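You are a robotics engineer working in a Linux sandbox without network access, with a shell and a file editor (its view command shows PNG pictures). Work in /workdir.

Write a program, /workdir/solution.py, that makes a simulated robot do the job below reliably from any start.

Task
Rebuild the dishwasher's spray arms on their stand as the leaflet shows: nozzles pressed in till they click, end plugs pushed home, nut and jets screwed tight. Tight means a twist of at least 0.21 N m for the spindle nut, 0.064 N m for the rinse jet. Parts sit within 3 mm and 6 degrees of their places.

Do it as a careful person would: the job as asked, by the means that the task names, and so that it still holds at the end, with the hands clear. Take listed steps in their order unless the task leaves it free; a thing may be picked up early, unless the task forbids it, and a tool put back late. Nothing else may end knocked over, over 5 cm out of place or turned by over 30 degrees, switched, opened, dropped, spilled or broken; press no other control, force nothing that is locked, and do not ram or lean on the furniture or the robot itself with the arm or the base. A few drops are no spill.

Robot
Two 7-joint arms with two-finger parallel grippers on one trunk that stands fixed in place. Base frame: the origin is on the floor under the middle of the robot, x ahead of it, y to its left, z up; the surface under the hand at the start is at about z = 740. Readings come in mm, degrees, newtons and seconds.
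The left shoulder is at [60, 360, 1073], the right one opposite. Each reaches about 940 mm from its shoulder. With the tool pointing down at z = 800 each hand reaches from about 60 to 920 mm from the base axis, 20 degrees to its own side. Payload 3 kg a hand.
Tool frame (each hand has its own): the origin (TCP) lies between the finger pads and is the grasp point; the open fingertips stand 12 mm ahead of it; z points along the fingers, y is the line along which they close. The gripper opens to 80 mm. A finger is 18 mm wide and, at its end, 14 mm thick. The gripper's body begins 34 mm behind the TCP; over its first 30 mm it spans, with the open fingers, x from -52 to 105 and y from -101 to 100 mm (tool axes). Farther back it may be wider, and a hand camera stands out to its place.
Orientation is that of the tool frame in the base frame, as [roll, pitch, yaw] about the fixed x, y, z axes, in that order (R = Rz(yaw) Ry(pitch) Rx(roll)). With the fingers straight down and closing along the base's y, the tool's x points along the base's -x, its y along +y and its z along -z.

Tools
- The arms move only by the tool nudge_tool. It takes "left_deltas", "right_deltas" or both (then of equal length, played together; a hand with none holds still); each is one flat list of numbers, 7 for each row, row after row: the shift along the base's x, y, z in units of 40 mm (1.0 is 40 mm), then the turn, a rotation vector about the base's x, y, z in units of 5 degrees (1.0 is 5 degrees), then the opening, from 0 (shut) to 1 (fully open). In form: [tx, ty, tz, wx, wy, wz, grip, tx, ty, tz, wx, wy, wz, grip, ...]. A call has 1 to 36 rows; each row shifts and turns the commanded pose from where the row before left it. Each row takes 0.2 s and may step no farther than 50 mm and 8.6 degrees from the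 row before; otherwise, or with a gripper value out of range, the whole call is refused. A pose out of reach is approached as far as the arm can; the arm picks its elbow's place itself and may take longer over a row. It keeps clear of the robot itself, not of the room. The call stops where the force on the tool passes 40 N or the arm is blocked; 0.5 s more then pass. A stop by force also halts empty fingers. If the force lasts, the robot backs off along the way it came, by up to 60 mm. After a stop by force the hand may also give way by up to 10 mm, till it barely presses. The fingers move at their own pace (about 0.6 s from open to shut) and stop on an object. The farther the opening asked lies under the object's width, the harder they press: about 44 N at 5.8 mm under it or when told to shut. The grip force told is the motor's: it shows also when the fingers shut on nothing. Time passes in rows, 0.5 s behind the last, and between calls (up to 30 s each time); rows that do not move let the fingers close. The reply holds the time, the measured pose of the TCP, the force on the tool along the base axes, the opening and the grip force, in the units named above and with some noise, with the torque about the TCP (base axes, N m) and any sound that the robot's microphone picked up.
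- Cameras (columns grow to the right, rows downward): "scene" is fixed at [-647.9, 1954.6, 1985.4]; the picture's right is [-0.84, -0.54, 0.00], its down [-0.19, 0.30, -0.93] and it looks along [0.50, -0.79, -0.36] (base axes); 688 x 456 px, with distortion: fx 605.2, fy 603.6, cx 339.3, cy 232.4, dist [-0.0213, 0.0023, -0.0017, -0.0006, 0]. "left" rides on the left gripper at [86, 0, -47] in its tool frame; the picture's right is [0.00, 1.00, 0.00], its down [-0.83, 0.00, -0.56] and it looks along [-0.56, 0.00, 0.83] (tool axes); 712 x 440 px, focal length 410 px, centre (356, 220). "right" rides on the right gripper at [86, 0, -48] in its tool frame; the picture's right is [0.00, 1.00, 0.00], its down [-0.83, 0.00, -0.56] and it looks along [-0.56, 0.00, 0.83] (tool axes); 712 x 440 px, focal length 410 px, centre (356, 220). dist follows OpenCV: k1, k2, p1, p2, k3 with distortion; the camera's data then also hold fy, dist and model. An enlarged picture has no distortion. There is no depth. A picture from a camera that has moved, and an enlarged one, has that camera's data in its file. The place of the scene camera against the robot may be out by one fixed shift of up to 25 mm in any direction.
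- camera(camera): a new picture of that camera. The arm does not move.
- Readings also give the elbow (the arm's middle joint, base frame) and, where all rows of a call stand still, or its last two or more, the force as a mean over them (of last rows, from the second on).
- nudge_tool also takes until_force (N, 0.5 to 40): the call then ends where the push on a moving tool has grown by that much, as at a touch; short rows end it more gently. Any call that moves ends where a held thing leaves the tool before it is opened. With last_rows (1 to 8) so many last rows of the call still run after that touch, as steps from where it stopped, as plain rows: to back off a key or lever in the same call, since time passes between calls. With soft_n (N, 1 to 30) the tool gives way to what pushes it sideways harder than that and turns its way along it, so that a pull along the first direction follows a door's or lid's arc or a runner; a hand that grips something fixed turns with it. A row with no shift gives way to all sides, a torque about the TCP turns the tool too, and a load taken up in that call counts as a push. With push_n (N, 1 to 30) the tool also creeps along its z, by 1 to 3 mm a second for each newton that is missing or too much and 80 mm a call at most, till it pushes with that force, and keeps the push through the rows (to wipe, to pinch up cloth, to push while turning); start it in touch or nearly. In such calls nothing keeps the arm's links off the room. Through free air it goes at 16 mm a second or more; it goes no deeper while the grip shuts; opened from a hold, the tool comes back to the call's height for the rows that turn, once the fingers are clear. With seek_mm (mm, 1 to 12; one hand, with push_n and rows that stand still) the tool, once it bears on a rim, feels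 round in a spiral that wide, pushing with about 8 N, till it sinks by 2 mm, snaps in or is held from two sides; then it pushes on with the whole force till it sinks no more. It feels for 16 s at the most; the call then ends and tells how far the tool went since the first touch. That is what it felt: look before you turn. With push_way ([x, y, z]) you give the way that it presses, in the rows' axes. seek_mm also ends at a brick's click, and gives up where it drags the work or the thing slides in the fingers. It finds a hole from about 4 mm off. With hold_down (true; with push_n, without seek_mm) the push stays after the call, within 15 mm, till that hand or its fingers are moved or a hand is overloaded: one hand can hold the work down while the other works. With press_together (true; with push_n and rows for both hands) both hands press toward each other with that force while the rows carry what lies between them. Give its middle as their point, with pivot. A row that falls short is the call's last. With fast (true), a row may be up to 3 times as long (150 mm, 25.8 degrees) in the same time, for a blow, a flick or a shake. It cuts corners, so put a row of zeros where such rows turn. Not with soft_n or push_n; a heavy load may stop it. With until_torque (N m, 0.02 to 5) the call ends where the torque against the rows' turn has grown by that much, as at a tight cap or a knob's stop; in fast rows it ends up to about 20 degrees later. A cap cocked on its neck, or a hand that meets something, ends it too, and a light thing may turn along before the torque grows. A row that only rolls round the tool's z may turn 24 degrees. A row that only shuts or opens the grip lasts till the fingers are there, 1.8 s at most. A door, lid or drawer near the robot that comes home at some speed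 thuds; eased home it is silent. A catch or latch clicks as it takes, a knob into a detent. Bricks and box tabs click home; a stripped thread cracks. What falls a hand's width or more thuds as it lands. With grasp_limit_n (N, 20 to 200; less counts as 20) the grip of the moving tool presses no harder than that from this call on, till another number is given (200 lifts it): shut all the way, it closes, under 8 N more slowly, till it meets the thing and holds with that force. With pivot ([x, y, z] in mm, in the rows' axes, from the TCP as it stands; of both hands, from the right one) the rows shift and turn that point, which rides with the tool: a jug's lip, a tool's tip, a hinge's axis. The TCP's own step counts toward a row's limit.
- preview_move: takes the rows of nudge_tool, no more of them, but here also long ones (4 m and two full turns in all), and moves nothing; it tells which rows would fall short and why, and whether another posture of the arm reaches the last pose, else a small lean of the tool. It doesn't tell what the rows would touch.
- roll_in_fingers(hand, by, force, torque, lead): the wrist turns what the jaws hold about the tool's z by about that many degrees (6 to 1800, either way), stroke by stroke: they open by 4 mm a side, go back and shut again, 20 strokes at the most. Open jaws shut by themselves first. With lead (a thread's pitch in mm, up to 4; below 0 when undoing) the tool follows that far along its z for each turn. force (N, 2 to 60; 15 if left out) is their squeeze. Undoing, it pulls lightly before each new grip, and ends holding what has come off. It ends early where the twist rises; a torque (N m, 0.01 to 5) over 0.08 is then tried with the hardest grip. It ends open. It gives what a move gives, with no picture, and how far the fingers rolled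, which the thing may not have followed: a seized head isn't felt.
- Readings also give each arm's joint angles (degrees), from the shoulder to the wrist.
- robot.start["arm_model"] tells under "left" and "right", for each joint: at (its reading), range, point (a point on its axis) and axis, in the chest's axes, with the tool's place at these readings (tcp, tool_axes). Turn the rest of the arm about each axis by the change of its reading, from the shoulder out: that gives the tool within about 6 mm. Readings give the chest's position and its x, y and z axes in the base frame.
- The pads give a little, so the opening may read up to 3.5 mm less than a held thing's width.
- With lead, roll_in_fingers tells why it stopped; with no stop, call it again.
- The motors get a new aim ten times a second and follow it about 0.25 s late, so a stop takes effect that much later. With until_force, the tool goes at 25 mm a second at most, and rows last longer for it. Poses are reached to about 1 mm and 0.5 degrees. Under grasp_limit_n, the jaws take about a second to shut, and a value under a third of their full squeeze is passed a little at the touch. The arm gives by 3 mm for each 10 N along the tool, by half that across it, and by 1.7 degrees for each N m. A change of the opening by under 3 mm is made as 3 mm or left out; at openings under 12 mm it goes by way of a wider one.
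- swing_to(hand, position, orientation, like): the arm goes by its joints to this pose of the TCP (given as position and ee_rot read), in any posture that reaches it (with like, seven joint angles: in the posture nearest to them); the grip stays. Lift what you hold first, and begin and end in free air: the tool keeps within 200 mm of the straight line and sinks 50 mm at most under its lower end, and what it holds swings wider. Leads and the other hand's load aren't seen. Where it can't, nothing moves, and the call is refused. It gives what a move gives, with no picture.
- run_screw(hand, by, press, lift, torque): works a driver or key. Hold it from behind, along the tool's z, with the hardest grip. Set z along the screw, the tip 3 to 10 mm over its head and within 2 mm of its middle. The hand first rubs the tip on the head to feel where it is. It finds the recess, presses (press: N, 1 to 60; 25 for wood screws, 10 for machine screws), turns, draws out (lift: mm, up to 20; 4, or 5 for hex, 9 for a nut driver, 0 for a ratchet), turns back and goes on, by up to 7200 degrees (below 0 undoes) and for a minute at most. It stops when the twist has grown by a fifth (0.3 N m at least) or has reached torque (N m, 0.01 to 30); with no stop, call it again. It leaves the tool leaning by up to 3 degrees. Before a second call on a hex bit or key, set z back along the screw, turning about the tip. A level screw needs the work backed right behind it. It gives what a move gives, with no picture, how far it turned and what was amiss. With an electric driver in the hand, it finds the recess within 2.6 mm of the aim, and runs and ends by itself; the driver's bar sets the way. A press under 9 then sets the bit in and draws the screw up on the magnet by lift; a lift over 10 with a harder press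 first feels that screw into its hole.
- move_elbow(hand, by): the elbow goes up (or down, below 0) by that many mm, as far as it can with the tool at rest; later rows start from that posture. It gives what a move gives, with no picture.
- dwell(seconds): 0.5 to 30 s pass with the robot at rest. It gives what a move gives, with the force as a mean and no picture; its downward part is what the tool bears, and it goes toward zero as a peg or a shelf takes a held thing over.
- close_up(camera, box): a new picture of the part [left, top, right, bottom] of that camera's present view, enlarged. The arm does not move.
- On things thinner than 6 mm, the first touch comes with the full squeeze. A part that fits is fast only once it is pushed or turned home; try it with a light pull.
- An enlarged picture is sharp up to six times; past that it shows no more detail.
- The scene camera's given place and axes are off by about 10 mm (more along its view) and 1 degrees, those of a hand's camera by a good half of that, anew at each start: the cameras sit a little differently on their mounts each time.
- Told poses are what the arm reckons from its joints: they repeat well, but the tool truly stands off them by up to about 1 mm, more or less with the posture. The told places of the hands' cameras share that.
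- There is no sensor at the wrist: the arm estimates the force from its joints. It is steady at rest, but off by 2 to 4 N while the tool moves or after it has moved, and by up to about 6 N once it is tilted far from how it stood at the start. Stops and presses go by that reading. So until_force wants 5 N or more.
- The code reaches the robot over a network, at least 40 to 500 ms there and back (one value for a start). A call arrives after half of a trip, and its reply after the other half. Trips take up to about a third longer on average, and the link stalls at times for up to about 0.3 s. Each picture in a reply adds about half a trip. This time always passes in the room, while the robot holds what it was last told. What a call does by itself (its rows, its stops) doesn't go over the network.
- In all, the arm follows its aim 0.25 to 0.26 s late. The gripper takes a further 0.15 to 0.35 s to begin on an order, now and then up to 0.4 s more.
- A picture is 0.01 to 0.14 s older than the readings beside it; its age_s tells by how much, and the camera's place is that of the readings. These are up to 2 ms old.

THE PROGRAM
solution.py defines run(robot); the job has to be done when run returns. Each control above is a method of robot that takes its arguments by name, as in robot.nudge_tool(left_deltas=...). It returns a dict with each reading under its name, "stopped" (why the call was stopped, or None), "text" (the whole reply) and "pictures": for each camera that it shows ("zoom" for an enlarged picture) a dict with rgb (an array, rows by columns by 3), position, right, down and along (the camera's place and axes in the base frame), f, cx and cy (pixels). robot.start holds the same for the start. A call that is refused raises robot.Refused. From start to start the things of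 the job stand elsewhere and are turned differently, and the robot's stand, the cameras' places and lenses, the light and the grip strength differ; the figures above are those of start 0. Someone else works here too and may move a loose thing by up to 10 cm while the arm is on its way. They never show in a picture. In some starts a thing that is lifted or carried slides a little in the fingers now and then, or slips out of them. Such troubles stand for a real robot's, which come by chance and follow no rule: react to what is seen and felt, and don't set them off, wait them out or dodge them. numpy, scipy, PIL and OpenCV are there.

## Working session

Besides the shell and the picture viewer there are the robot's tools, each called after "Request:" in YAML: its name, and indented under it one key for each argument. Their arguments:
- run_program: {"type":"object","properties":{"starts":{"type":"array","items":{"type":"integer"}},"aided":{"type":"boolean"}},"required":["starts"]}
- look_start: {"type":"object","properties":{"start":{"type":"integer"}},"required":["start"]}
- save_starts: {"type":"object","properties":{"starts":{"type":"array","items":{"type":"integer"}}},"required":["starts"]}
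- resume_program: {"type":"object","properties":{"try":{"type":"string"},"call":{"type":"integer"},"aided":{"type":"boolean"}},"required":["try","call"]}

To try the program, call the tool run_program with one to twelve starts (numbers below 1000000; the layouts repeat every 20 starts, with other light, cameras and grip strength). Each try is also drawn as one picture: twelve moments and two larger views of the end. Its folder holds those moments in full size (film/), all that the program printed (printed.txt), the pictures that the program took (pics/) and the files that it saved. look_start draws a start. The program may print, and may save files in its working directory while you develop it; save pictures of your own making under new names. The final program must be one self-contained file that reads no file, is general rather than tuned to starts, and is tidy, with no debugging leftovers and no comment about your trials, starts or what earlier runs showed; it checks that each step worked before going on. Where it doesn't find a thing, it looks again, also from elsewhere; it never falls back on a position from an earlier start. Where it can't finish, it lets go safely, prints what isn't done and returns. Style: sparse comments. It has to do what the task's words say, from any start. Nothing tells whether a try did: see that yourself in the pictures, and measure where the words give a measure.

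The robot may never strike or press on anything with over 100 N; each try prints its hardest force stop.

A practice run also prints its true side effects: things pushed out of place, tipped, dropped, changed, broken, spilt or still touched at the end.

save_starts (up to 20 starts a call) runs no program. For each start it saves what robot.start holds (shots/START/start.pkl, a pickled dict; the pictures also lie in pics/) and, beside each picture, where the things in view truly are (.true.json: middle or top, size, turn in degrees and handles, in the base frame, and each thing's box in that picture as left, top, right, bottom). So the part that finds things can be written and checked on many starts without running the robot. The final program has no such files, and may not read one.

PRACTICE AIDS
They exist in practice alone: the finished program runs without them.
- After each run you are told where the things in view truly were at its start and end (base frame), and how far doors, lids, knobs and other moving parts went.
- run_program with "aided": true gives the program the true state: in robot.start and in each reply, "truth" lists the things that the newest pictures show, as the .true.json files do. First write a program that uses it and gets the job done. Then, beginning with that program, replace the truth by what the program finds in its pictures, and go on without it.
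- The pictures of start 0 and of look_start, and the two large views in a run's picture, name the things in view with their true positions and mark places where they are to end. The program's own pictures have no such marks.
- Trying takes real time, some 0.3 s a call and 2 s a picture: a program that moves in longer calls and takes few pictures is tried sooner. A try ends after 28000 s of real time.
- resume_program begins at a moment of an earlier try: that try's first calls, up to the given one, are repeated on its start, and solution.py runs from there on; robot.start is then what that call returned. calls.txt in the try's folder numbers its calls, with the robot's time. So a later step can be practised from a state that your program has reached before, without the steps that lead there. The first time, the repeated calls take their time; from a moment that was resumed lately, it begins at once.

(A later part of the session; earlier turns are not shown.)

Request:
run_program:
  starts: [101,102,103,104,105,106,107,108,109,110,111,112]

```text
start 101: the program ran to its end; ended at 1528 s after 714 calls; force stops 0; side effects: none; picture: runs/047_start101/film.png
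truly, at the start (base frame, mm): spray arm stand middle [583.0, -46.0, 793.0], turned -38.0 degrees; bearing bush middle [472.0, -246.0, 769.0], turned -99.0 degrees; steel wash arm middle [564.0, 352.0, 774.0], turned 17.0 degrees; square coupling middle [467.0, -313.0, 775.0], turned -99.0 degrees; steel rinse arm middle [566.0, -395.0, 768.0], turned -99.0 degrees; thrust ring middle [536.0, -256.0, 764.0], turned -99.0 degrees; arm end plug middle [655.0, 260.0, 775.0], turned -76.0 degrees; arm end plug middle [720.0, 281.0, 775.0], turned -76.0 degrees; spindle nut middle [616.0, -329.0, 768.0], turned -99.0 degrees; blue wash nozzle middle [456.0, 144.0, 748.0], turned -80.0 degrees; blue wash nozzle middle [533.0, 268.0, 763.0], turned -73.0 degrees; blue wash nozzle middle [550.0, 211.0, 763.0], turned -73.0 degrees; blue wash nozzle middle [423.0, 237.0, 748.0], turned -11.0 degrees; red wash nozzle middle [498.0, 195.0, 763.0], turned -73.0 degrees; red wash nozzle middle [585.0, 285.0, 763.0], turned -73.0 degrees; rinse jet middle [704.0, -282.0, 765.0], turned -99.0 degrees
truly, at the end (base frame, mm): spray arm stand middle [582.0, -46.0, 793.0], turned -39.0 degrees; bearing bush middle [582.0, -46.0, 779.0], turned -107.0 degrees; steel wash arm middle [582.0, -45.0, 788.0], turned -39.0 degrees; square coupling middle [583.0, -46.0, 807.0], turned -39.0 degrees; steel rinse arm middle [583.0, -46.0, 820.0], turned -39.0 degrees; thrust ring middle [583.0, -46.0, 832.0], turned -93.0 degrees; arm end plug middle [695.0, -136.0, 782.0], turned -38.0 degrees; arm end plug middle [469.0, 45.0, 782.0], turned 141.0 degrees; spindle nut middle [582.0, -46.0, 844.0], turned -116.0 degrees; blue wash nozzle middle [646.0, -97.0, 795.0], turned -70.0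 degrees; blue wash nozzle middle [545.0, -15.0, 795.0], turned 67.0 degrees; blue wash nozzle middle [620.0, -75.0, 795.0], turned -98.0 degrees; blue wash nozzle middle [518.0, 6.0, 795.0], turned 35.0 degrees; red wash nozzle middle [492.0, 27.0, 795.0], turned -67.0 degrees; red wash nozzle middle [673.0, -118.0, 795.0], turned -81.0 degrees; rinse jet middle [641.0, 26.0, 829.0], turned -128.0 degrees
The spray arms are rebuilt.

start 102: the program ran to its end; ended at 1826 s after 803 calls; force stops 0; side effects: none; picture: runs/047_start102/film.png
truly, at the start (base frame, mm): spray arm stand middle [674.0, -88.0, 793.0], turned 174.0 degrees; bearing bush middle [506.0, -348.0, 769.0], turned -73.0 degrees; steel wash arm middle [682.0, 374.0, 774.0], turned -5.0 degrees; square coupling middle [530.0, -411.0, 775.0], turned -73.0 degrees; steel rinse arm middle [655.0, -442.0, 768.0], turned -73.0 degrees; thrust ring middle [568.0, -329.0, 764.0], turned -73.0 degrees; arm end plug middle [731.0, 255.0, 775.0], turned -99.0 degrees; arm end plug middle [799.0, 249.0, 775.0], turned -99.0 degrees; spindle nut middle [671.0, -360.0, 768.0], turned -73.0 degrees; blue wash nozzle middle [473.0, 195.0, 748.0], turned -34.0 degrees; blue wash nozzle middle [500.0, 165.0, 748.0], turned 176.0 degrees; blue wash nozzle middle [561.0, 255.0, 763.0], turned 164.0 degrees; blue wash nozzle middle [670.0, 245.0, 763.0], turned -95.0 degrees; red wash nozzle middle [547.0, 122.0, 748.0], turned -167.0 degrees; red wash nozzle middle [676.0, 304.0, 763.0], turned -95.0 degrees; rinse jet middle [730.0, -279.0, 765.0], turned -73.0 degrees
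truly, at the end (base frame, mm): spray arm stand middle [672.0, -88.0, 793.0], turned 173.0 degrees; steel wash arm middle [673.0, -88.0, 788.0], turned -7.0 degrees; steel rinse arm middle [672.0, -88.0, 820.0], turned -7.0 degrees; arm end plug middle [529.0, -71.0, 782.0], turned 172.0 degrees; arm end plug middle [816.0, -106.0, 782.0], turned -7.0 degrees; spindle nut middle [672.0, -88.0, 844.0], turned -94.0 degrees; blue wash nozzle middle [591.0, -78.0, 796.0], turned 159.0 degrees; blue wash nozzle middle [720.0, -94.0, 795.0], turned -98.0 degrees; blue wash nozzle middle [754.0, -98.0, 795.0], turned 128.0 degrees; blue wash nozzle middle [625.0, -82.0, 795.0], turned -147.0 degrees; red wash nozzle middle [557.0, -74.0, 795.0], turned 38.0 degrees; red wash nozzle middle [788.0, -102.0, 795.0], turned 18.0 degrees; rinse jet middle [683.0, 3.0, 829.0], turned -93.0 degrees; rinse jet middle [660.0, -179.0, 829.0], turned -95.0 degrees
The spray arms are rebuilt.

start 103: the program ran to its end; ended at 1677 s after 771 calls; force stops 0; side effects: none; picture: runs/047_start103/film.png
truly, at the start (base frame, mm): spray arm stand middle [484.0, 77.0, 793.0], turned 81.0 degrees; bearing bush middle [418.0, -165.0, 769.0], turned -99.0 degrees; steel wash arm middle [530.0, 418.0, 774.0], turned 1.0 degrees; square coupling middle [412.0, -232.0, 775.0], turned -99.0 degrees; steel rinse arm middle [510.0, -315.0, 768.0], turned -99.0 degrees; thrust ring middle [482.0, -176.0, 764.0], turned -99.0 degrees; arm end plug middle [591.0, 305.0, 775.0], turned -93.0 degrees; arm end plug middle [659.0, 306.0, 775.0], turned -93.0 degrees; spindle nut middle [562.0, -250.0, 768.0], turned -99.0 degrees; blue wash nozzle middle [421.0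, 347.0, 763.0], turned -89.0 degrees; blue wash nozzle middle [518.0, 477.0, 748.0], turned -22.0 degrees; blue wash nozzle middle [476.0, 288.0, 763.0], turned -89.0 degrees; blue wash nozzle middle [531.0, 288.0, 763.0], turned -89.0 degrees; red wash nozzle middle [421.0, 287.0, 763.0], turned -89.0 degrees; red wash nozzle middle [362.0, 345.0, 748.0], turned -132.0 degrees; rinse jet middle [650.0, -204.0, 765.0], turned -99.0 degrees
truly, at the end (base frame, mm): spray arm stand middle [484.0, 77.0, 793.0], turned 81.0 degrees; steel wash arm middle [484.0, 78.0, 788.0], turned -99.0 degrees; square coupling middle [484.0, 77.0, 807.0], turned -99.0 degrees; steel rinse arm middle [484.0, 77.0, 820.0], turned -100.0 degrees; thrust ring middle [483.0, 77.0, 832.0], turned -93.0 degrees; arm end plug middle [505.0, 221.0, 782.0], turned 81.0 degrees; arm end plug middle [462.0, -65.0, 782.0], turned -99.0 degrees; spindle nut middle [484.0, 77.0, 844.0], turned -105.0 degrees; blue wash nozzle middle [471.0, -3.0, 795.0], turned -53.0 degrees; blue wash nozzle middle [491.0, 125.0, 796.0], turned 24.0 degrees; blue wash nozzle middle [476.0, 30.0, 795.0], turned -39.0 degrees; blue wash nozzle middle [496.0, 159.0, 795.0], turned -82.0 degrees; red wash nozzle middle [466.0, -37.0, 795.0], turned -23.0 degrees; red wash nozzle middle [501.0, 192.0, 795.0], turned 78.0 degrees; rinse jet middle [575.0, 62.0, 829.0], turned -129.0 degrees; rinse jet middle [393.0, 93.0, 829.0], turned -70.0 degrees
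The spray arms are rebuilt.

start 104: the program ran to its end; ended at 1500 s after 698 calls; force stops 0; side effects: none; picture: runs/047_start104/film.png
truly, at the start (base frame, mm): spray arm stand middle [635.0, 45.0, 793.0], turned 10.0 degrees; bearing bush middle [487.0, -214.0, 769.0], turned -99.0 degrees; steel wash arm middle [583.0, 375.0, 774.0], turned 0.0 degrees; square coupling middle [482.0, -281.0, 775.0], turned -99.0 degrees; steel rinse arm middle [581.0, -363.0, 768.0], turned -99.0 degrees; thrust ring middle [552.0, -224.0, 764.0], turned -99.0 degrees; arm end plug middle [643.0, 261.0, 775.0], turned -93.0 degrees; arm end plug middle [711.0, 262.0, 775.0], turned -93.0 degrees; spindle nut middle [631.0, -297.0, 768.0], turned -99.0 degrees; blue wash nozzle middle [473.0, 305.0, 763.0], turned -90.0 degrees; blue wash nozzle middle [499.0, 168.0, 748.0], turned -43.0 degrees; blue wash nozzle middle [528.0, 245.0, 763.0], turned -90.0 degrees; blue wash nozzle middle [543.0, 424.0, 748.0], turned 59.0 degrees; red wash nozzle middle [414.0, 234.0, 748.0], turned -142.0 degrees; red wash nozzle middle [583.0, 305.0, 763.0], turned -90.0 degrees; rinse jet middle [720.0, -250.0, 765.0], turned -99.0 degrees
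truly, at the end (base frame, mm): spray arm stand middle [634.0, 45.0, 793.0], turned 10.0 degrees; bearing bush middle [635.0, 44.0, 779.0], turned -58.0 degrees; steel wash arm middle [634.0, 45.0, 788.0], turned 10.0 degrees; square coupling middle [634.0, 45.0, 807.0], turned -80.0 degrees; steel rinse arm middle [635.0, 45.0, 820.0], turned 10.0 degrees; arm end plug middle [777.0, 70.0, 782.0], turned 11.0 degrees; arm end plug middle [492.0, 20.0, 782.0], turned -170.0 degrees; spindle nut middle [634.0, 45.0, 844.0], turned -123.0 degrees; blue wash nozzle middle [554.0, 31.0, 795.0], turned -50.0 degrees; blue wash nozzle middle [715.0, 59.0, 795.0], turned -111.0 degrees; blue wash nozzle middle [587.0, 36.0, 795.0], turned -109.0 degrees; blue wash nozzle middle [682.0, 53.0, 795.0], turned 68.0 degrees; red wash nozzle middle [520.0, 25.0, 795.0], turned -36.0 degrees; red wash nozzle middle [749.0, 65.0, 795.0], turned -95.0 degrees; rinse jet middle [619.0, 136.0, 829.0], turned -76.0 degrees; rinse jet middle [650.0, -45.0, 829.0], turned -78.0 degrees
The spray arms are rebuilt.

start 105: the program ran to its end; ended at 1775 s after 768 calls; force stops 0; side effects: none; picture: runs/047_start105/film.png
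truly, at the start (base frame, mm): spray arm stand middle [685.0, -92.0, 793.0], turned -111.0 degrees; bearing bush middle [541.0, -321.0, 769.0], turned -99.0 degrees; steel wash arm middle [656.0, 302.0, 774.0], turned -3.0 degrees; square coupling middle [535.0, -388.0, 775.0], turned -99.0 degrees; steel rinse arm middle [634.0, -470.0, 768.0], turned -99.0 degrees; thrust ring middle [605.0, -331.0, 764.0], turned -99.0 degrees; arm end plug middle [711.0, 186.0, 775.0], turned -96.0 degrees; arm end plug middle [779.0, 183.0, 775.0], turned -96.0 degrees; spindle nut middle [685.0, -404.0, 768.0], turned -99.0 degrees; blue wash nozzle middle [543.0, 238.0, 763.0], turned -93.0 degrees; blue wash nozzle middle [598.0, 235.0, 763.0], turned -93.0 degrees; blue wash nozzle middle [505.0, 110.0, 748.0], turned 146.0 degrees; blue wash nozzle middle [650.0, 173.0, 763.0], turned -93.0 degrees; red wash nozzle middle [475.0, 227.0, 748.0], turned 75.0 degrees; red wash nozzle middle [620.0, 376.0, 748.0], turned 27.0 degrees; rinse jet middle [773.0, -358.0, 765.0], turned -99.0 degrees
truly, at the end (base frame, mm): spray arm stand middle [685.0, -92.0, 793.0], turned -111.0 degrees; steel wash arm middle [685.0, -92.0, 788.0], turned -111.0 degrees; square coupling middle [685.0, -93.0, 807.0], turned -111.0 degrees; steel rinse arm middle [686.0, -93.0, 820.0], turned -112.0 degrees; thrust ring middle [684.0, -92.0, 832.0], turned -106.0 degrees; arm end plug middle [632.0, -227.0, 782.0], turned -111.0 degrees; arm end plug middle [738.0, 42.0, 782.0], turned 69.0 degrees; spindle nut middle [685.0, -92.0, 844.0], turned -109.0 degrees; blue wash nozzle middle [655.0, -169.0, 795.0], turned -129.0 degrees; blue wash nozzle middle [667.0, -137.0, 795.0], turned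 -84.0 degrees; blue wash nozzle middle [715.0, -16.0, 797.0], turned 99.0 degrees; blue wash nozzle middle [702.0, -48.0, 795.0], turned -159.0 degrees; red wash nozzle middle [727.0, 16.0, 795.0], turned 90.0 degrees; red wash nozzle middle [642.0, -200.0, 795.0], turned 128.0 degrees; rinse jet middle [600.0, -59.0, 829.0], turned -82.0 degrees; rinse jet middle [771.0, -127.0, 829.0], turned -82.0 degrees
The spray arms are rebuilt.

start 106: the program ran to its end; ended at 1531 s after 741 calls; force stops 0; side effects: none; picture: runs/047_start106/film.png
truly, at the start (base frame, mm): spray arm stand middle [595.0, -25.0, 793.0], turned 9.0 degrees; bearing bush middle [460.0, -265.0, 769.0], turned -84.0 degrees; steel wash arm middle [577.0, 450.0, 774.0], turned -3.0 degrees; square coupling middle [472.0, -331.0, 775.0], turned -84.0 degrees; steel rinse arm middle [588.0, -386.0, 768.0], turned -84.0 degrees; thrust ring middle [525.0, -259.0, 764.0], turned -84.0 degrees; arm end plug middle [631.0, 333.0, 775.0], turned -96.0 degrees; arm end plug middle [699.0, 330.0, 775.0], turned -96.0 degrees; spindle nut middle [621.0, -309.0, 768.0], turned -84.0 degrees; blue wash nozzle middle [464.0, 386.0, 763.0], turned -93.0 degrees; blue wash nozzle middle [519.0, 383.0, 763.0], turned -93.0 degrees; blue wash nozzle middle [516.0, 323.0, 763.0], turned -93.0 degrees; blue wash nozzle middle [571.0, 320.0, 763.0], turned -93.0 degrees; red wash nozzle middle [461.0, 326.0, 763.0], turned -93.0 degrees; red wash nozzle middle [402.0, 362.0, 748.0], turned 37.0 degrees; rinse jet middle [694.0, -241.0, 765.0], turned -84.0 degrees
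truly, at the end (base frame, mm): spray arm stand middle [595.0, -25.0, 793.0], turned 9.0 degrees; steel wash arm middle [595.0, -25.0, 788.0], turned 9.0 degrees; square coupling middle [595.0, -25.0, 807.0], turned -81.0 degrees; steel rinse arm middle [595.0, -25.0, 820.0], turned 9.0 degrees; thrust ring middle [594.0, -26.0, 832.0], turned -90.0 degrees; arm end plug middle [451.0, -47.0, 782.0], turned -171.0 degrees; arm end plug middle [739.0, -3.0, 782.0], turned 9.0 degrees; spindle nut middle [595.0, -25.0, 844.0], turned -113.0 degrees; blue wash nozzle middle [642.0, -18.0, 795.0], turned -97.0 degrees; blue wash nozzle middle [547.0, -32.0, 795.0], turned 126.0 degrees; blue wash nozzle middle [514.0, -38.0, 795.0], turned -98.0 degrees; blue wash nozzle middle [676.0, -12.0, 795.0], turned -98.0 degrees; red wash nozzle middle [709.0, -7.0, 795.0], turned -53.0 degrees; red wash nozzle middle [480.0, -43.0, 795.0], turned 25.0 degrees; rinse jet middle [581.0, 66.0, 829.0], turned -78.0 degrees; rinse jet middle [609.0, -116.0, 829.0], turned -78.0 degrees
Trying again: the left arm did not get through (stopped in row 10 (left hand): the held thing left the tool; the commanded pose is now the measured one).
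The spray arms are rebuilt.

start 107: the program ran to its end; ended at 1646 s after 815 calls; force stops 0; side effects: none; picture: runs/047_start107/film.png
truly, at the start (base frame, mm): spray arm stand middle [582.0, -94.0, 793.0], turned -13.0 degrees; bearing bush middle [498.0, -260.0, 769.0], turned -88.0 degrees; steel wash arm middle [595.0, 375.0, 774.0], turned 0.0 degrees; square coupling middle [506.0, -327.0, 775.0], turned -88.0 degrees; steel rinse arm middle [618.0, -389.0, 768.0], turned -88.0 degrees; thrust ring middle [563.0, -258.0, 764.0], turned -88.0 degrees; arm end plug middle [655.0, 261.0, 775.0], turned -94.0 degrees; arm end plug middle [723.0, 261.0, 775.0], turned -94.0 degrees; spindle nut middle [655.0, -315.0, 768.0], turned -88.0 degrees; blue wash nozzle middle [425.0, 312.0, 748.0], turned -60.0 degrees; blue wash nozzle middle [600.0, 172.0, 748.0], turned 50.0 degrees; blue wash nozzle middle [540.0, 245.0, 763.0], turned -90.0 degrees; blue wash nozzle middle [595.0, 245.0, 763.0], turned -90.0 degrees; red wash nozzle middle [500.0, 176.0, 748.0], turned -70.0 degrees; red wash nozzle middle [595.0, 305.0, 763.0], turned -90.0 degrees; rinse jet middle [733.0, -252.0, 765.0], turned -88.0 degrees
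truly, at the end (base frame, mm): spray arm stand middle [581.0, -94.0, 793.0], turned -13.0 degrees; steel wash arm middle [581.0, -95.0, 788.0], turned -13.0 degrees; square coupling middle [581.0, -95.0, 807.0], turned -104.0 degrees; steel rinse arm middle [580.0, -95.0, 820.0], turned -14.0 degrees; thrust ring middle [581.0, -95.0, 832.0], turned -57.0 degrees; arm end plug middle [440.0, -62.0, 782.0], turned 167.0 degrees; arm end plug middle [722.0, -127.0, 782.0], turned -13.0 degrees; spindle nut middle [581.0, -94.0, 844.0], turned -100.0 degrees; blue wash nozzle middle [501.0, -76.0, 795.0], turned 59.0 degrees; blue wash nozzle middle [661.0, -113.0, 795.0], turned -104.0 degrees; blue wash nozzle middle [534.0, -84.0, 795.0], turned -89.0 degrees; red wash nozzle middle [468.0, -68.0, 795.0], turned -46.0 degrees; red wash nozzle middle [694.0, -121.0, 795.0], turned -42.0 degrees; rinse jet middle [558.0, -184.0, 829.0], turned -154.0 degrees
Trying again: the right arm did not get through (stopped in row 4 (right hand): the held thing left the tool; the commanded pose is now the measured one).
The spray arms are rebuilt.

start 108: the program ran to its end; ended at 1594 s after 754 calls; force stops 0; side effects: none; picture: runs/047_start108/film.png
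truly, at the start (base frame, mm): spray arm stand middle [626.0, 66.0, 793.0], turned -165.0 degrees; bearing bush middle [504.0, -250.0, 769.0], turned -73.0 degrees; steel wash arm middle [645.0, 475.0, 774.0], turned 0.0 degrees; square coupling middle [529.0, -313.0, 775.0], turned -73.0 degrees; steel rinse arm middle [653.0, -343.0, 768.0], turned -73.0 degrees; thrust ring middle [566.0, -231.0, 764.0], turned -73.0 degrees; arm end plug middle [705.0, 361.0, 775.0], turned -94.0 degrees; arm end plug middle [773.0, 361.0, 775.0], turned -94.0 degrees; spindle nut middle [670.0, -261.0, 768.0], turned -73.0 degrees; blue wash nozzle middle [472.0, 344.0, 748.0], turned -80.0 degrees; blue wash nozzle middle [467.0, 368.0, 748.0], turned 151.0 degrees; blue wash nozzle middle [561.0, 527.0, 748.0], turned -84.0 degrees; blue wash nozzle middle [683.0, 280.0, 748.0], turned -14.0 degrees; red wash nozzle middle [514.0, 279.0, 748.0], turned -89.0 degrees; red wash nozzle middle [645.0, 405.0, 763.0], turned -90.0 degrees; rinse jet middle [728.0, -180.0, 765.0], turned -73.0 degrees
truly, at the end (base frame, mm): spray arm stand middle [625.0, 66.0, 793.0], turned -165.0 degrees; steel wash arm middle [626.0, 66.0, 788.0], turned 14.0 degrees; square coupling middle [625.0, 66.0, 807.0], turned -76.0 degrees; steel rinse arm middle [625.0, 66.0, 820.0], turned 14.0 degrees; thrust ring middle [625.0, 66.0, 832.0], turned -73.0 degrees; arm end plug middle [766.0, 102.0, 782.0], turned 15.0 degrees; arm end plug middle [485.0, 29.0, 782.0], turned -166.0 degrees; spindle nut middle [625.0, 66.0, 844.0], turned -87.0 degrees; blue wash nozzle middle [546.0, 45.0, 796.0], turned -82.0 degrees; blue wash nozzle middle [672.0, 78.0, 796.0], turned -31.0 degrees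; blue wash nozzle middle [705.0, 86.0, 795.0], turned 60.0 degrees; blue wash nozzle middle [579.0, 54.0, 795.0], turned 150.0 degrees; red wash nozzle middle [738.0, 95.0, 796.0], turned -175.0 degrees; red wash nozzle middle [513.0, 37.0, 795.0], turned -105.0 degrees; rinse jet middle [602.0, 155.0, 829.0], turned -71.0 degrees; rinse jet middle [648.0, -23.0, 829.0], turned -74.0 degrees
Trying again: the fingers did not close on the blue nozzle.
The spray arms are rebuilt.

start 109: the program ran to its end; ended at 1687 s after 736 calls; force stops 0; side effects: none; picture: runs/047_start109/film.png
truly, at the start (base frame, mm): spray arm stand middle [603.0, -69.0, 793.0], turned -118.0 degrees; bearing bush middle [477.0, -357.0, 769.0], turned -93.0 degrees; steel wash arm middle [595.0, 325.0, 774.0], turned 0.0 degrees; square coupling middle [479.0, -425.0, 775.0], turned -93.0 degrees; steel rinse arm middle [586.0, -496.0, 768.0], turned -93.0 degrees; thrust ring middle [542.0, -361.0, 764.0], turned -93.0 degrees; arm end plug middle [655.0, 211.0, 775.0], turned -94.0 degrees; arm end plug middle [723.0, 211.0, 775.0], turned -94.0 degrees; spindle nut middle [629.0, -425.0, 768.0], turned -93.0 degrees; blue wash nozzle middle [449.0, 126.0, 748.0], turned -9.0 degrees; blue wash nozzle middle [533.0, 127.0, 748.0], turned -165.0 degrees; blue wash nozzle middle [582.0, 126.0, 748.0], turned -76.0 degrees; blue wash nozzle middle [425.0, 279.0, 748.0], turned 4.0 degrees; red wash nozzle middle [485.0, 195.0, 763.0], turned -90.0 degrees; red wash nozzle middle [595.0, 255.0, 763.0], turned -90.0 degrees; rinse jet middle [712.0, -369.0, 765.0], turned -93.0 degrees
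truly, at the end (base frame, mm): spray arm stand middle [603.0, -70.0, 793.0], turned -118.0 degrees; steel wash arm middle [603.0, -69.0, 788.0], turned 62.0 degrees; square coupling middle [603.0, -70.0, 807.0], turned -28.0 degrees; steel rinse arm middle [603.0, -70.0, 820.0], turned 62.0 degrees; thrust ring middle [602.0, -70.0, 832.0], turned -93.0 degrees; arm end plug middle [671.0, 58.0, 782.0], turned 62.0 degrees; arm end plug middle [535.0, -198.0, 782.0], turned -116.0 degrees; spindle nut middle [603.0, -70.0, 844.0], turned -114.0 degrees; blue wash nozzle middle [641.0, 3.0, 795.0], turned 32.0 degrees; blue wash nozzle middle [625.0, -27.0, 795.0], turned 68.0 degrees; blue wash nozzle middle [580.0, -112.0, 796.0], turned -88.0 degrees; blue wash nozzle middle [564.0, -142.0, 795.0], turned -13.0 degrees; red wash nozzle middle [548.0, -172.0, 795.0], turned -44.0 degrees; red wash nozzle middle [657.0, 33.0, 795.0], turned -88.0 degrees; rinse jet middle [684.0, -113.0, 829.0], turned -88.0 degrees; rinse jet middle [522.0, -27.0, 829.0], turned -89.0 degrees
The spray arms are rebuilt.

start 110: the program ran to its end; ended at 1767 s after 812 calls; force stops 0; side effects: none; picture: runs/047_start110/film.png
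truly, at the start (base frame, mm): spray arm stand middle [550.0, 97.0, 793.0], turned 52.0 degrees; bearing bush middle [469.0, -130.0, 769.0], turned -100.0 degrees; steel wash arm middle [592.0, 518.0, 774.0], turned -6.0 degrees; square coupling middle [462.0, -197.0, 775.0], turned -100.0 degrees; steel rinse arm middle [560.0, -280.0, 768.0], turned -100.0 degrees; thrust ring middle [533.0, -141.0, 764.0], turned -100.0 degrees; arm end plug middle [641.0, 398.0, 775.0], turned -100.0 degrees; arm end plug middle [708.0, 392.0, 775.0], turned -100.0 degrees; spindle nut middle [611.0, -215.0, 768.0], turned -100.0 degrees; blue wash nozzle middle [459.0, 317.0, 748.0], turned 128.0 degrees; blue wash nozzle middle [442.0, 273.0, 748.0], turned -167.0 degrees; blue wash nozzle middle [525.0, 394.0, 763.0], turned -96.0 degrees; blue wash nozzle middle [600.0, 319.0, 750.0], turned -177.0 degrees; red wash nozzle middle [499.0, 578.0, 748.0], turned 30.0 degrees; red wash nozzle middle [585.0, 448.0, 763.0], turned -96.0 degrees; rinse jet middle [700.0, -169.0, 765.0], turned -100.0 degrees
truly, at the end (base frame, mm): spray arm stand middle [550.0, 97.0, 793.0], turned 52.0 degrees; steel wash arm middle [550.0, 97.0, 788.0], turned 52.0 degrees; square coupling middle [550.0, 97.0, 807.0], turned -128.0 degrees; steel rinse arm middle [549.0, 97.0, 820.0], turned -129.0 degrees; thrust ring middle [549.0, 97.0, 832.0], turned -93.0 degrees; arm end plug middle [461.0, -18.0, 782.0], turned -128.0 degrees; arm end plug middle [638.0, 212.0, 782.0], turned 51.0 degrees; spindle nut middle [550.0, 97.0, 844.0], turned -111.0 degrees; blue wash nozzle middle [499.0, 32.0, 795.0], turned -112.0 degrees; blue wash nozzle middle [579.0, 135.0, 795.0], turned -21.0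 degrees; blue wash nozzle middle [520.0, 59.0, 795.0], turned -71.0 degrees; blue wash nozzle middle [600.0, 162.0, 795.0], turned -27.0 degrees; red wash nozzle middle [621.0, 189.0, 796.0], turned 29.0 degrees; red wash nozzle middle [479.0, 5.0, 795.0], turned -86.0 degrees; rinse jet middle [621.0, 40.0, 829.0], turned -97.0 degrees; rinse jet middle [478.0, 154.0, 829.0], turned -99.0 degrees
Trying again: the left arm did not get through (stopped in row 18 (left hand): the held thing left the tool; the commanded pose is now the measured one).
The spray arms are rebuilt.

start 111: the program ran to its end; ended at 1646 s after 843 calls; force stops 0; side effects: none; picture: runs/047_start111/film.png
truly, at the start (base frame, mm): spray arm stand middle [577.0, -27.0, 793.0], turned 29.0 degrees; bearing bush middle [392.0, -244.0, 769.0], turned -92.0 degrees; steel wash arm middle [577.0, 423.0, 774.0], turned -7.0 degrees; square coupling middle [395.0, -312.0, 775.0], turned -92.0 degrees; steel rinse arm middle [503.0, -381.0, 768.0], turned -92.0 degrees; thrust ring middle [457.0, -247.0, 764.0], turned -92.0 degrees; arm end plug middle [623.0, 302.0, 775.0], turned -100.0 degrees; arm end plug middle [691.0, 294.0, 775.0], turned -100.0 degrees; spindle nut middle [545.0, -310.0, 768.0], turned -92.0 degrees; blue wash nozzle middle [460.0, 366.0, 763.0], turned -97.0 degrees; blue wash nozzle middle [543.0, 173.0, 748.0], turned -166.0 degrees; blue wash nozzle middle [391.0, 351.0, 748.0], turned -166.0 degrees; blue wash nozzle middle [562.0, 294.0, 763.0], turned -97.0 degrees; red wash nozzle middle [452.0, 307.0, 763.0], turned -97.0 degrees; red wash nozzle middle [395.0, 252.0, 748.0], turned -89.0 degrees; rinse jet middle [627.0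, -252.0, 765.0], turned -92.0 degrees
truly, at the end (base frame, mm): spray arm stand middle [577.0, -27.0, 793.0], turned 29.0 degrees; bearing bush middle [577.0, -28.0, 779.0], turned -84.0 degrees; steel wash arm middle [507.0, -55.0, 789.0], turned 56.0 degrees; square coupling middle [395.0, -312.0, 775.0], turned -92.0 degrees; steel rinse arm middle [503.0, -381.0, 768.0], turned -92.0 degrees; thrust ring middle [457.0, -247.0, 764.0], turned -92.0 degrees; arm end plug middle [623.0, 302.0, 775.0], turned 134.0 degrees; arm end plug middle [691.0, 294.0, 775.0], turned 134.0 degrees; spindle nut middle [545.0, -310.0, 768.0], turned -92.0 degrees; blue wash nozzle middle [551.0, 14.0, 779.0], turned -52.0 degrees; blue wash nozzle middle [533.0, -14.0, 786.0], turned -31.0 degrees; blue wash nozzle middle [461.0, -119.0, 812.0], turned 105.0 degrees; blue wash nozzle middle [480.0, -91.0, 805.0], turned -129.0 degrees; red wash nozzle middle [453.0, 307.0, 763.0], turned -81.0 degrees; red wash nozzle middle [428.0, 72.0, 749.0], turned -1.0 degrees; rinse jet middle [627.0, -252.0, 765.0], turned -92.0 degrees
Trying again: the red nozzle missed its hole.
Trying again: the red nozzle did not go on.
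Trying again: the red nozzle did not go on.
Trying again: the red nozzle did not go on.
Trying again: the red nozzle did not go on.
Trying again: the red nozzle did not go on.
Trying again: the red nozzle did not go on.
Trying again: the red nozzle did not go on.
Trying again: the red nozzle did not go on.
Trying again: the red nozzle did not go on.
Trying again: the red nozzle did not go on.
Trying again: the red nozzle did not go on.
Stopped: the red nozzle did not go on.
Not done: red nozzle, red nozzle, end plug, end plug, square coupling, rinse arm, thrust ring, spindle nut, rinse jet, rinse jet

start 112: the program ran to its end; ended at 1760 s after 831 calls; force stops 1, the hardest at 40 N; side effects: none; picture: runs/047_start112/film.png
truly, at the start (base frame, mm): spray arm stand middle [515.0, -7.0, 793.0], turned -38.0 degrees; bearing bush middle [404.0, -323.0, 769.0], turned -73.0 degrees; steel wash arm middle [545.0, 375.0, 774.0], turned 0.0 degrees; square coupling middle [428.0, -386.0, 775.0], turned -73.0 degrees; steel rinse arm middle [553.0, -417.0, 768.0], turned -73.0 degrees; thrust ring middle [467.0, -304.0, 764.0], turned -73.0 degrees; arm end plug middle [605.0, 261.0, 775.0], turned -94.0 degrees; arm end plug middle [673.0, 261.0, 775.0], turned -94.0 degrees; spindle nut middle [570.0, -336.0, 768.0], turned -73.0 degrees; blue wash nozzle middle [375.0, 241.0, 748.0], turned -73.0 degrees; blue wash nozzle middle [445.0, 175.0, 748.0], turned -45.0 degrees; blue wash nozzle middle [483.0, 425.0, 748.0], turned 176.0 degrees; blue wash nozzle middle [510.0, 172.0, 748.0], turned 84.0 degrees; red wash nozzle middle [435.0, 245.0, 763.0], turned -90.0 degrees; red wash nozzle middle [372.0, 294.0, 748.0], turned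 23.0 degrees; rinse jet middle [629.0, -255.0, 765.0], turned -73.0 degrees
truly, at the end (base frame, mm): spray arm stand middle [514.0, -7.0, 793.0], turned -38.0 degrees; steel wash arm middle [514.0, -7.0, 788.0], turned -38.0 degrees; square coupling middle [514.0, -7.0, 807.0], turned -129.0 degrees; steel rinse arm middle [513.0, -7.0, 820.0], turned -39.0 degrees; thrust ring middle [514.0, -7.0, 832.0], turned -53.0 degrees; arm end plug middle [628.0, -96.0, 782.0], turned -38.0 degrees; arm end plug middle [401.0, 84.0, 782.0], turned 141.0 degrees; spindle nut middle [514.0, -7.0, 844.0], turned -81.0 degrees; blue wash nozzle middle [579.0, -58.0, 795.0], turned -69.0 degrees; blue wash nozzle middle [552.0, -36.0, 795.0], turned -23.0 degrees; blue wash nozzle middle [450.0, 44.0, 795.0], turned -13.0 degrees; blue wash nozzle middle [477.0, 23.0, 795.0], turned -8.0 degrees; red wash nozzle middle [605.0, -79.0, 795.0], turned -84.0 degrees; red wash nozzle middle [423.0, 65.0, 795.0], turned 37.0 degrees; rinse jet middle [571.0, 65.0, 829.0], turned -70.0 degrees; rinse jet middle [456.0, -78.0, 829.0], turned 173.0 degrees
Trying again: the right arm did not get through (stopped in row 2 (right hand): the held thing left the tool; the commanded pose is now the measured one).
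Trying again: the left arm did not get through (stopped in row 10 (left hand): the held thing left the tool; the commanded pose is now the measured one).
The spray arms are rebuilt.
```

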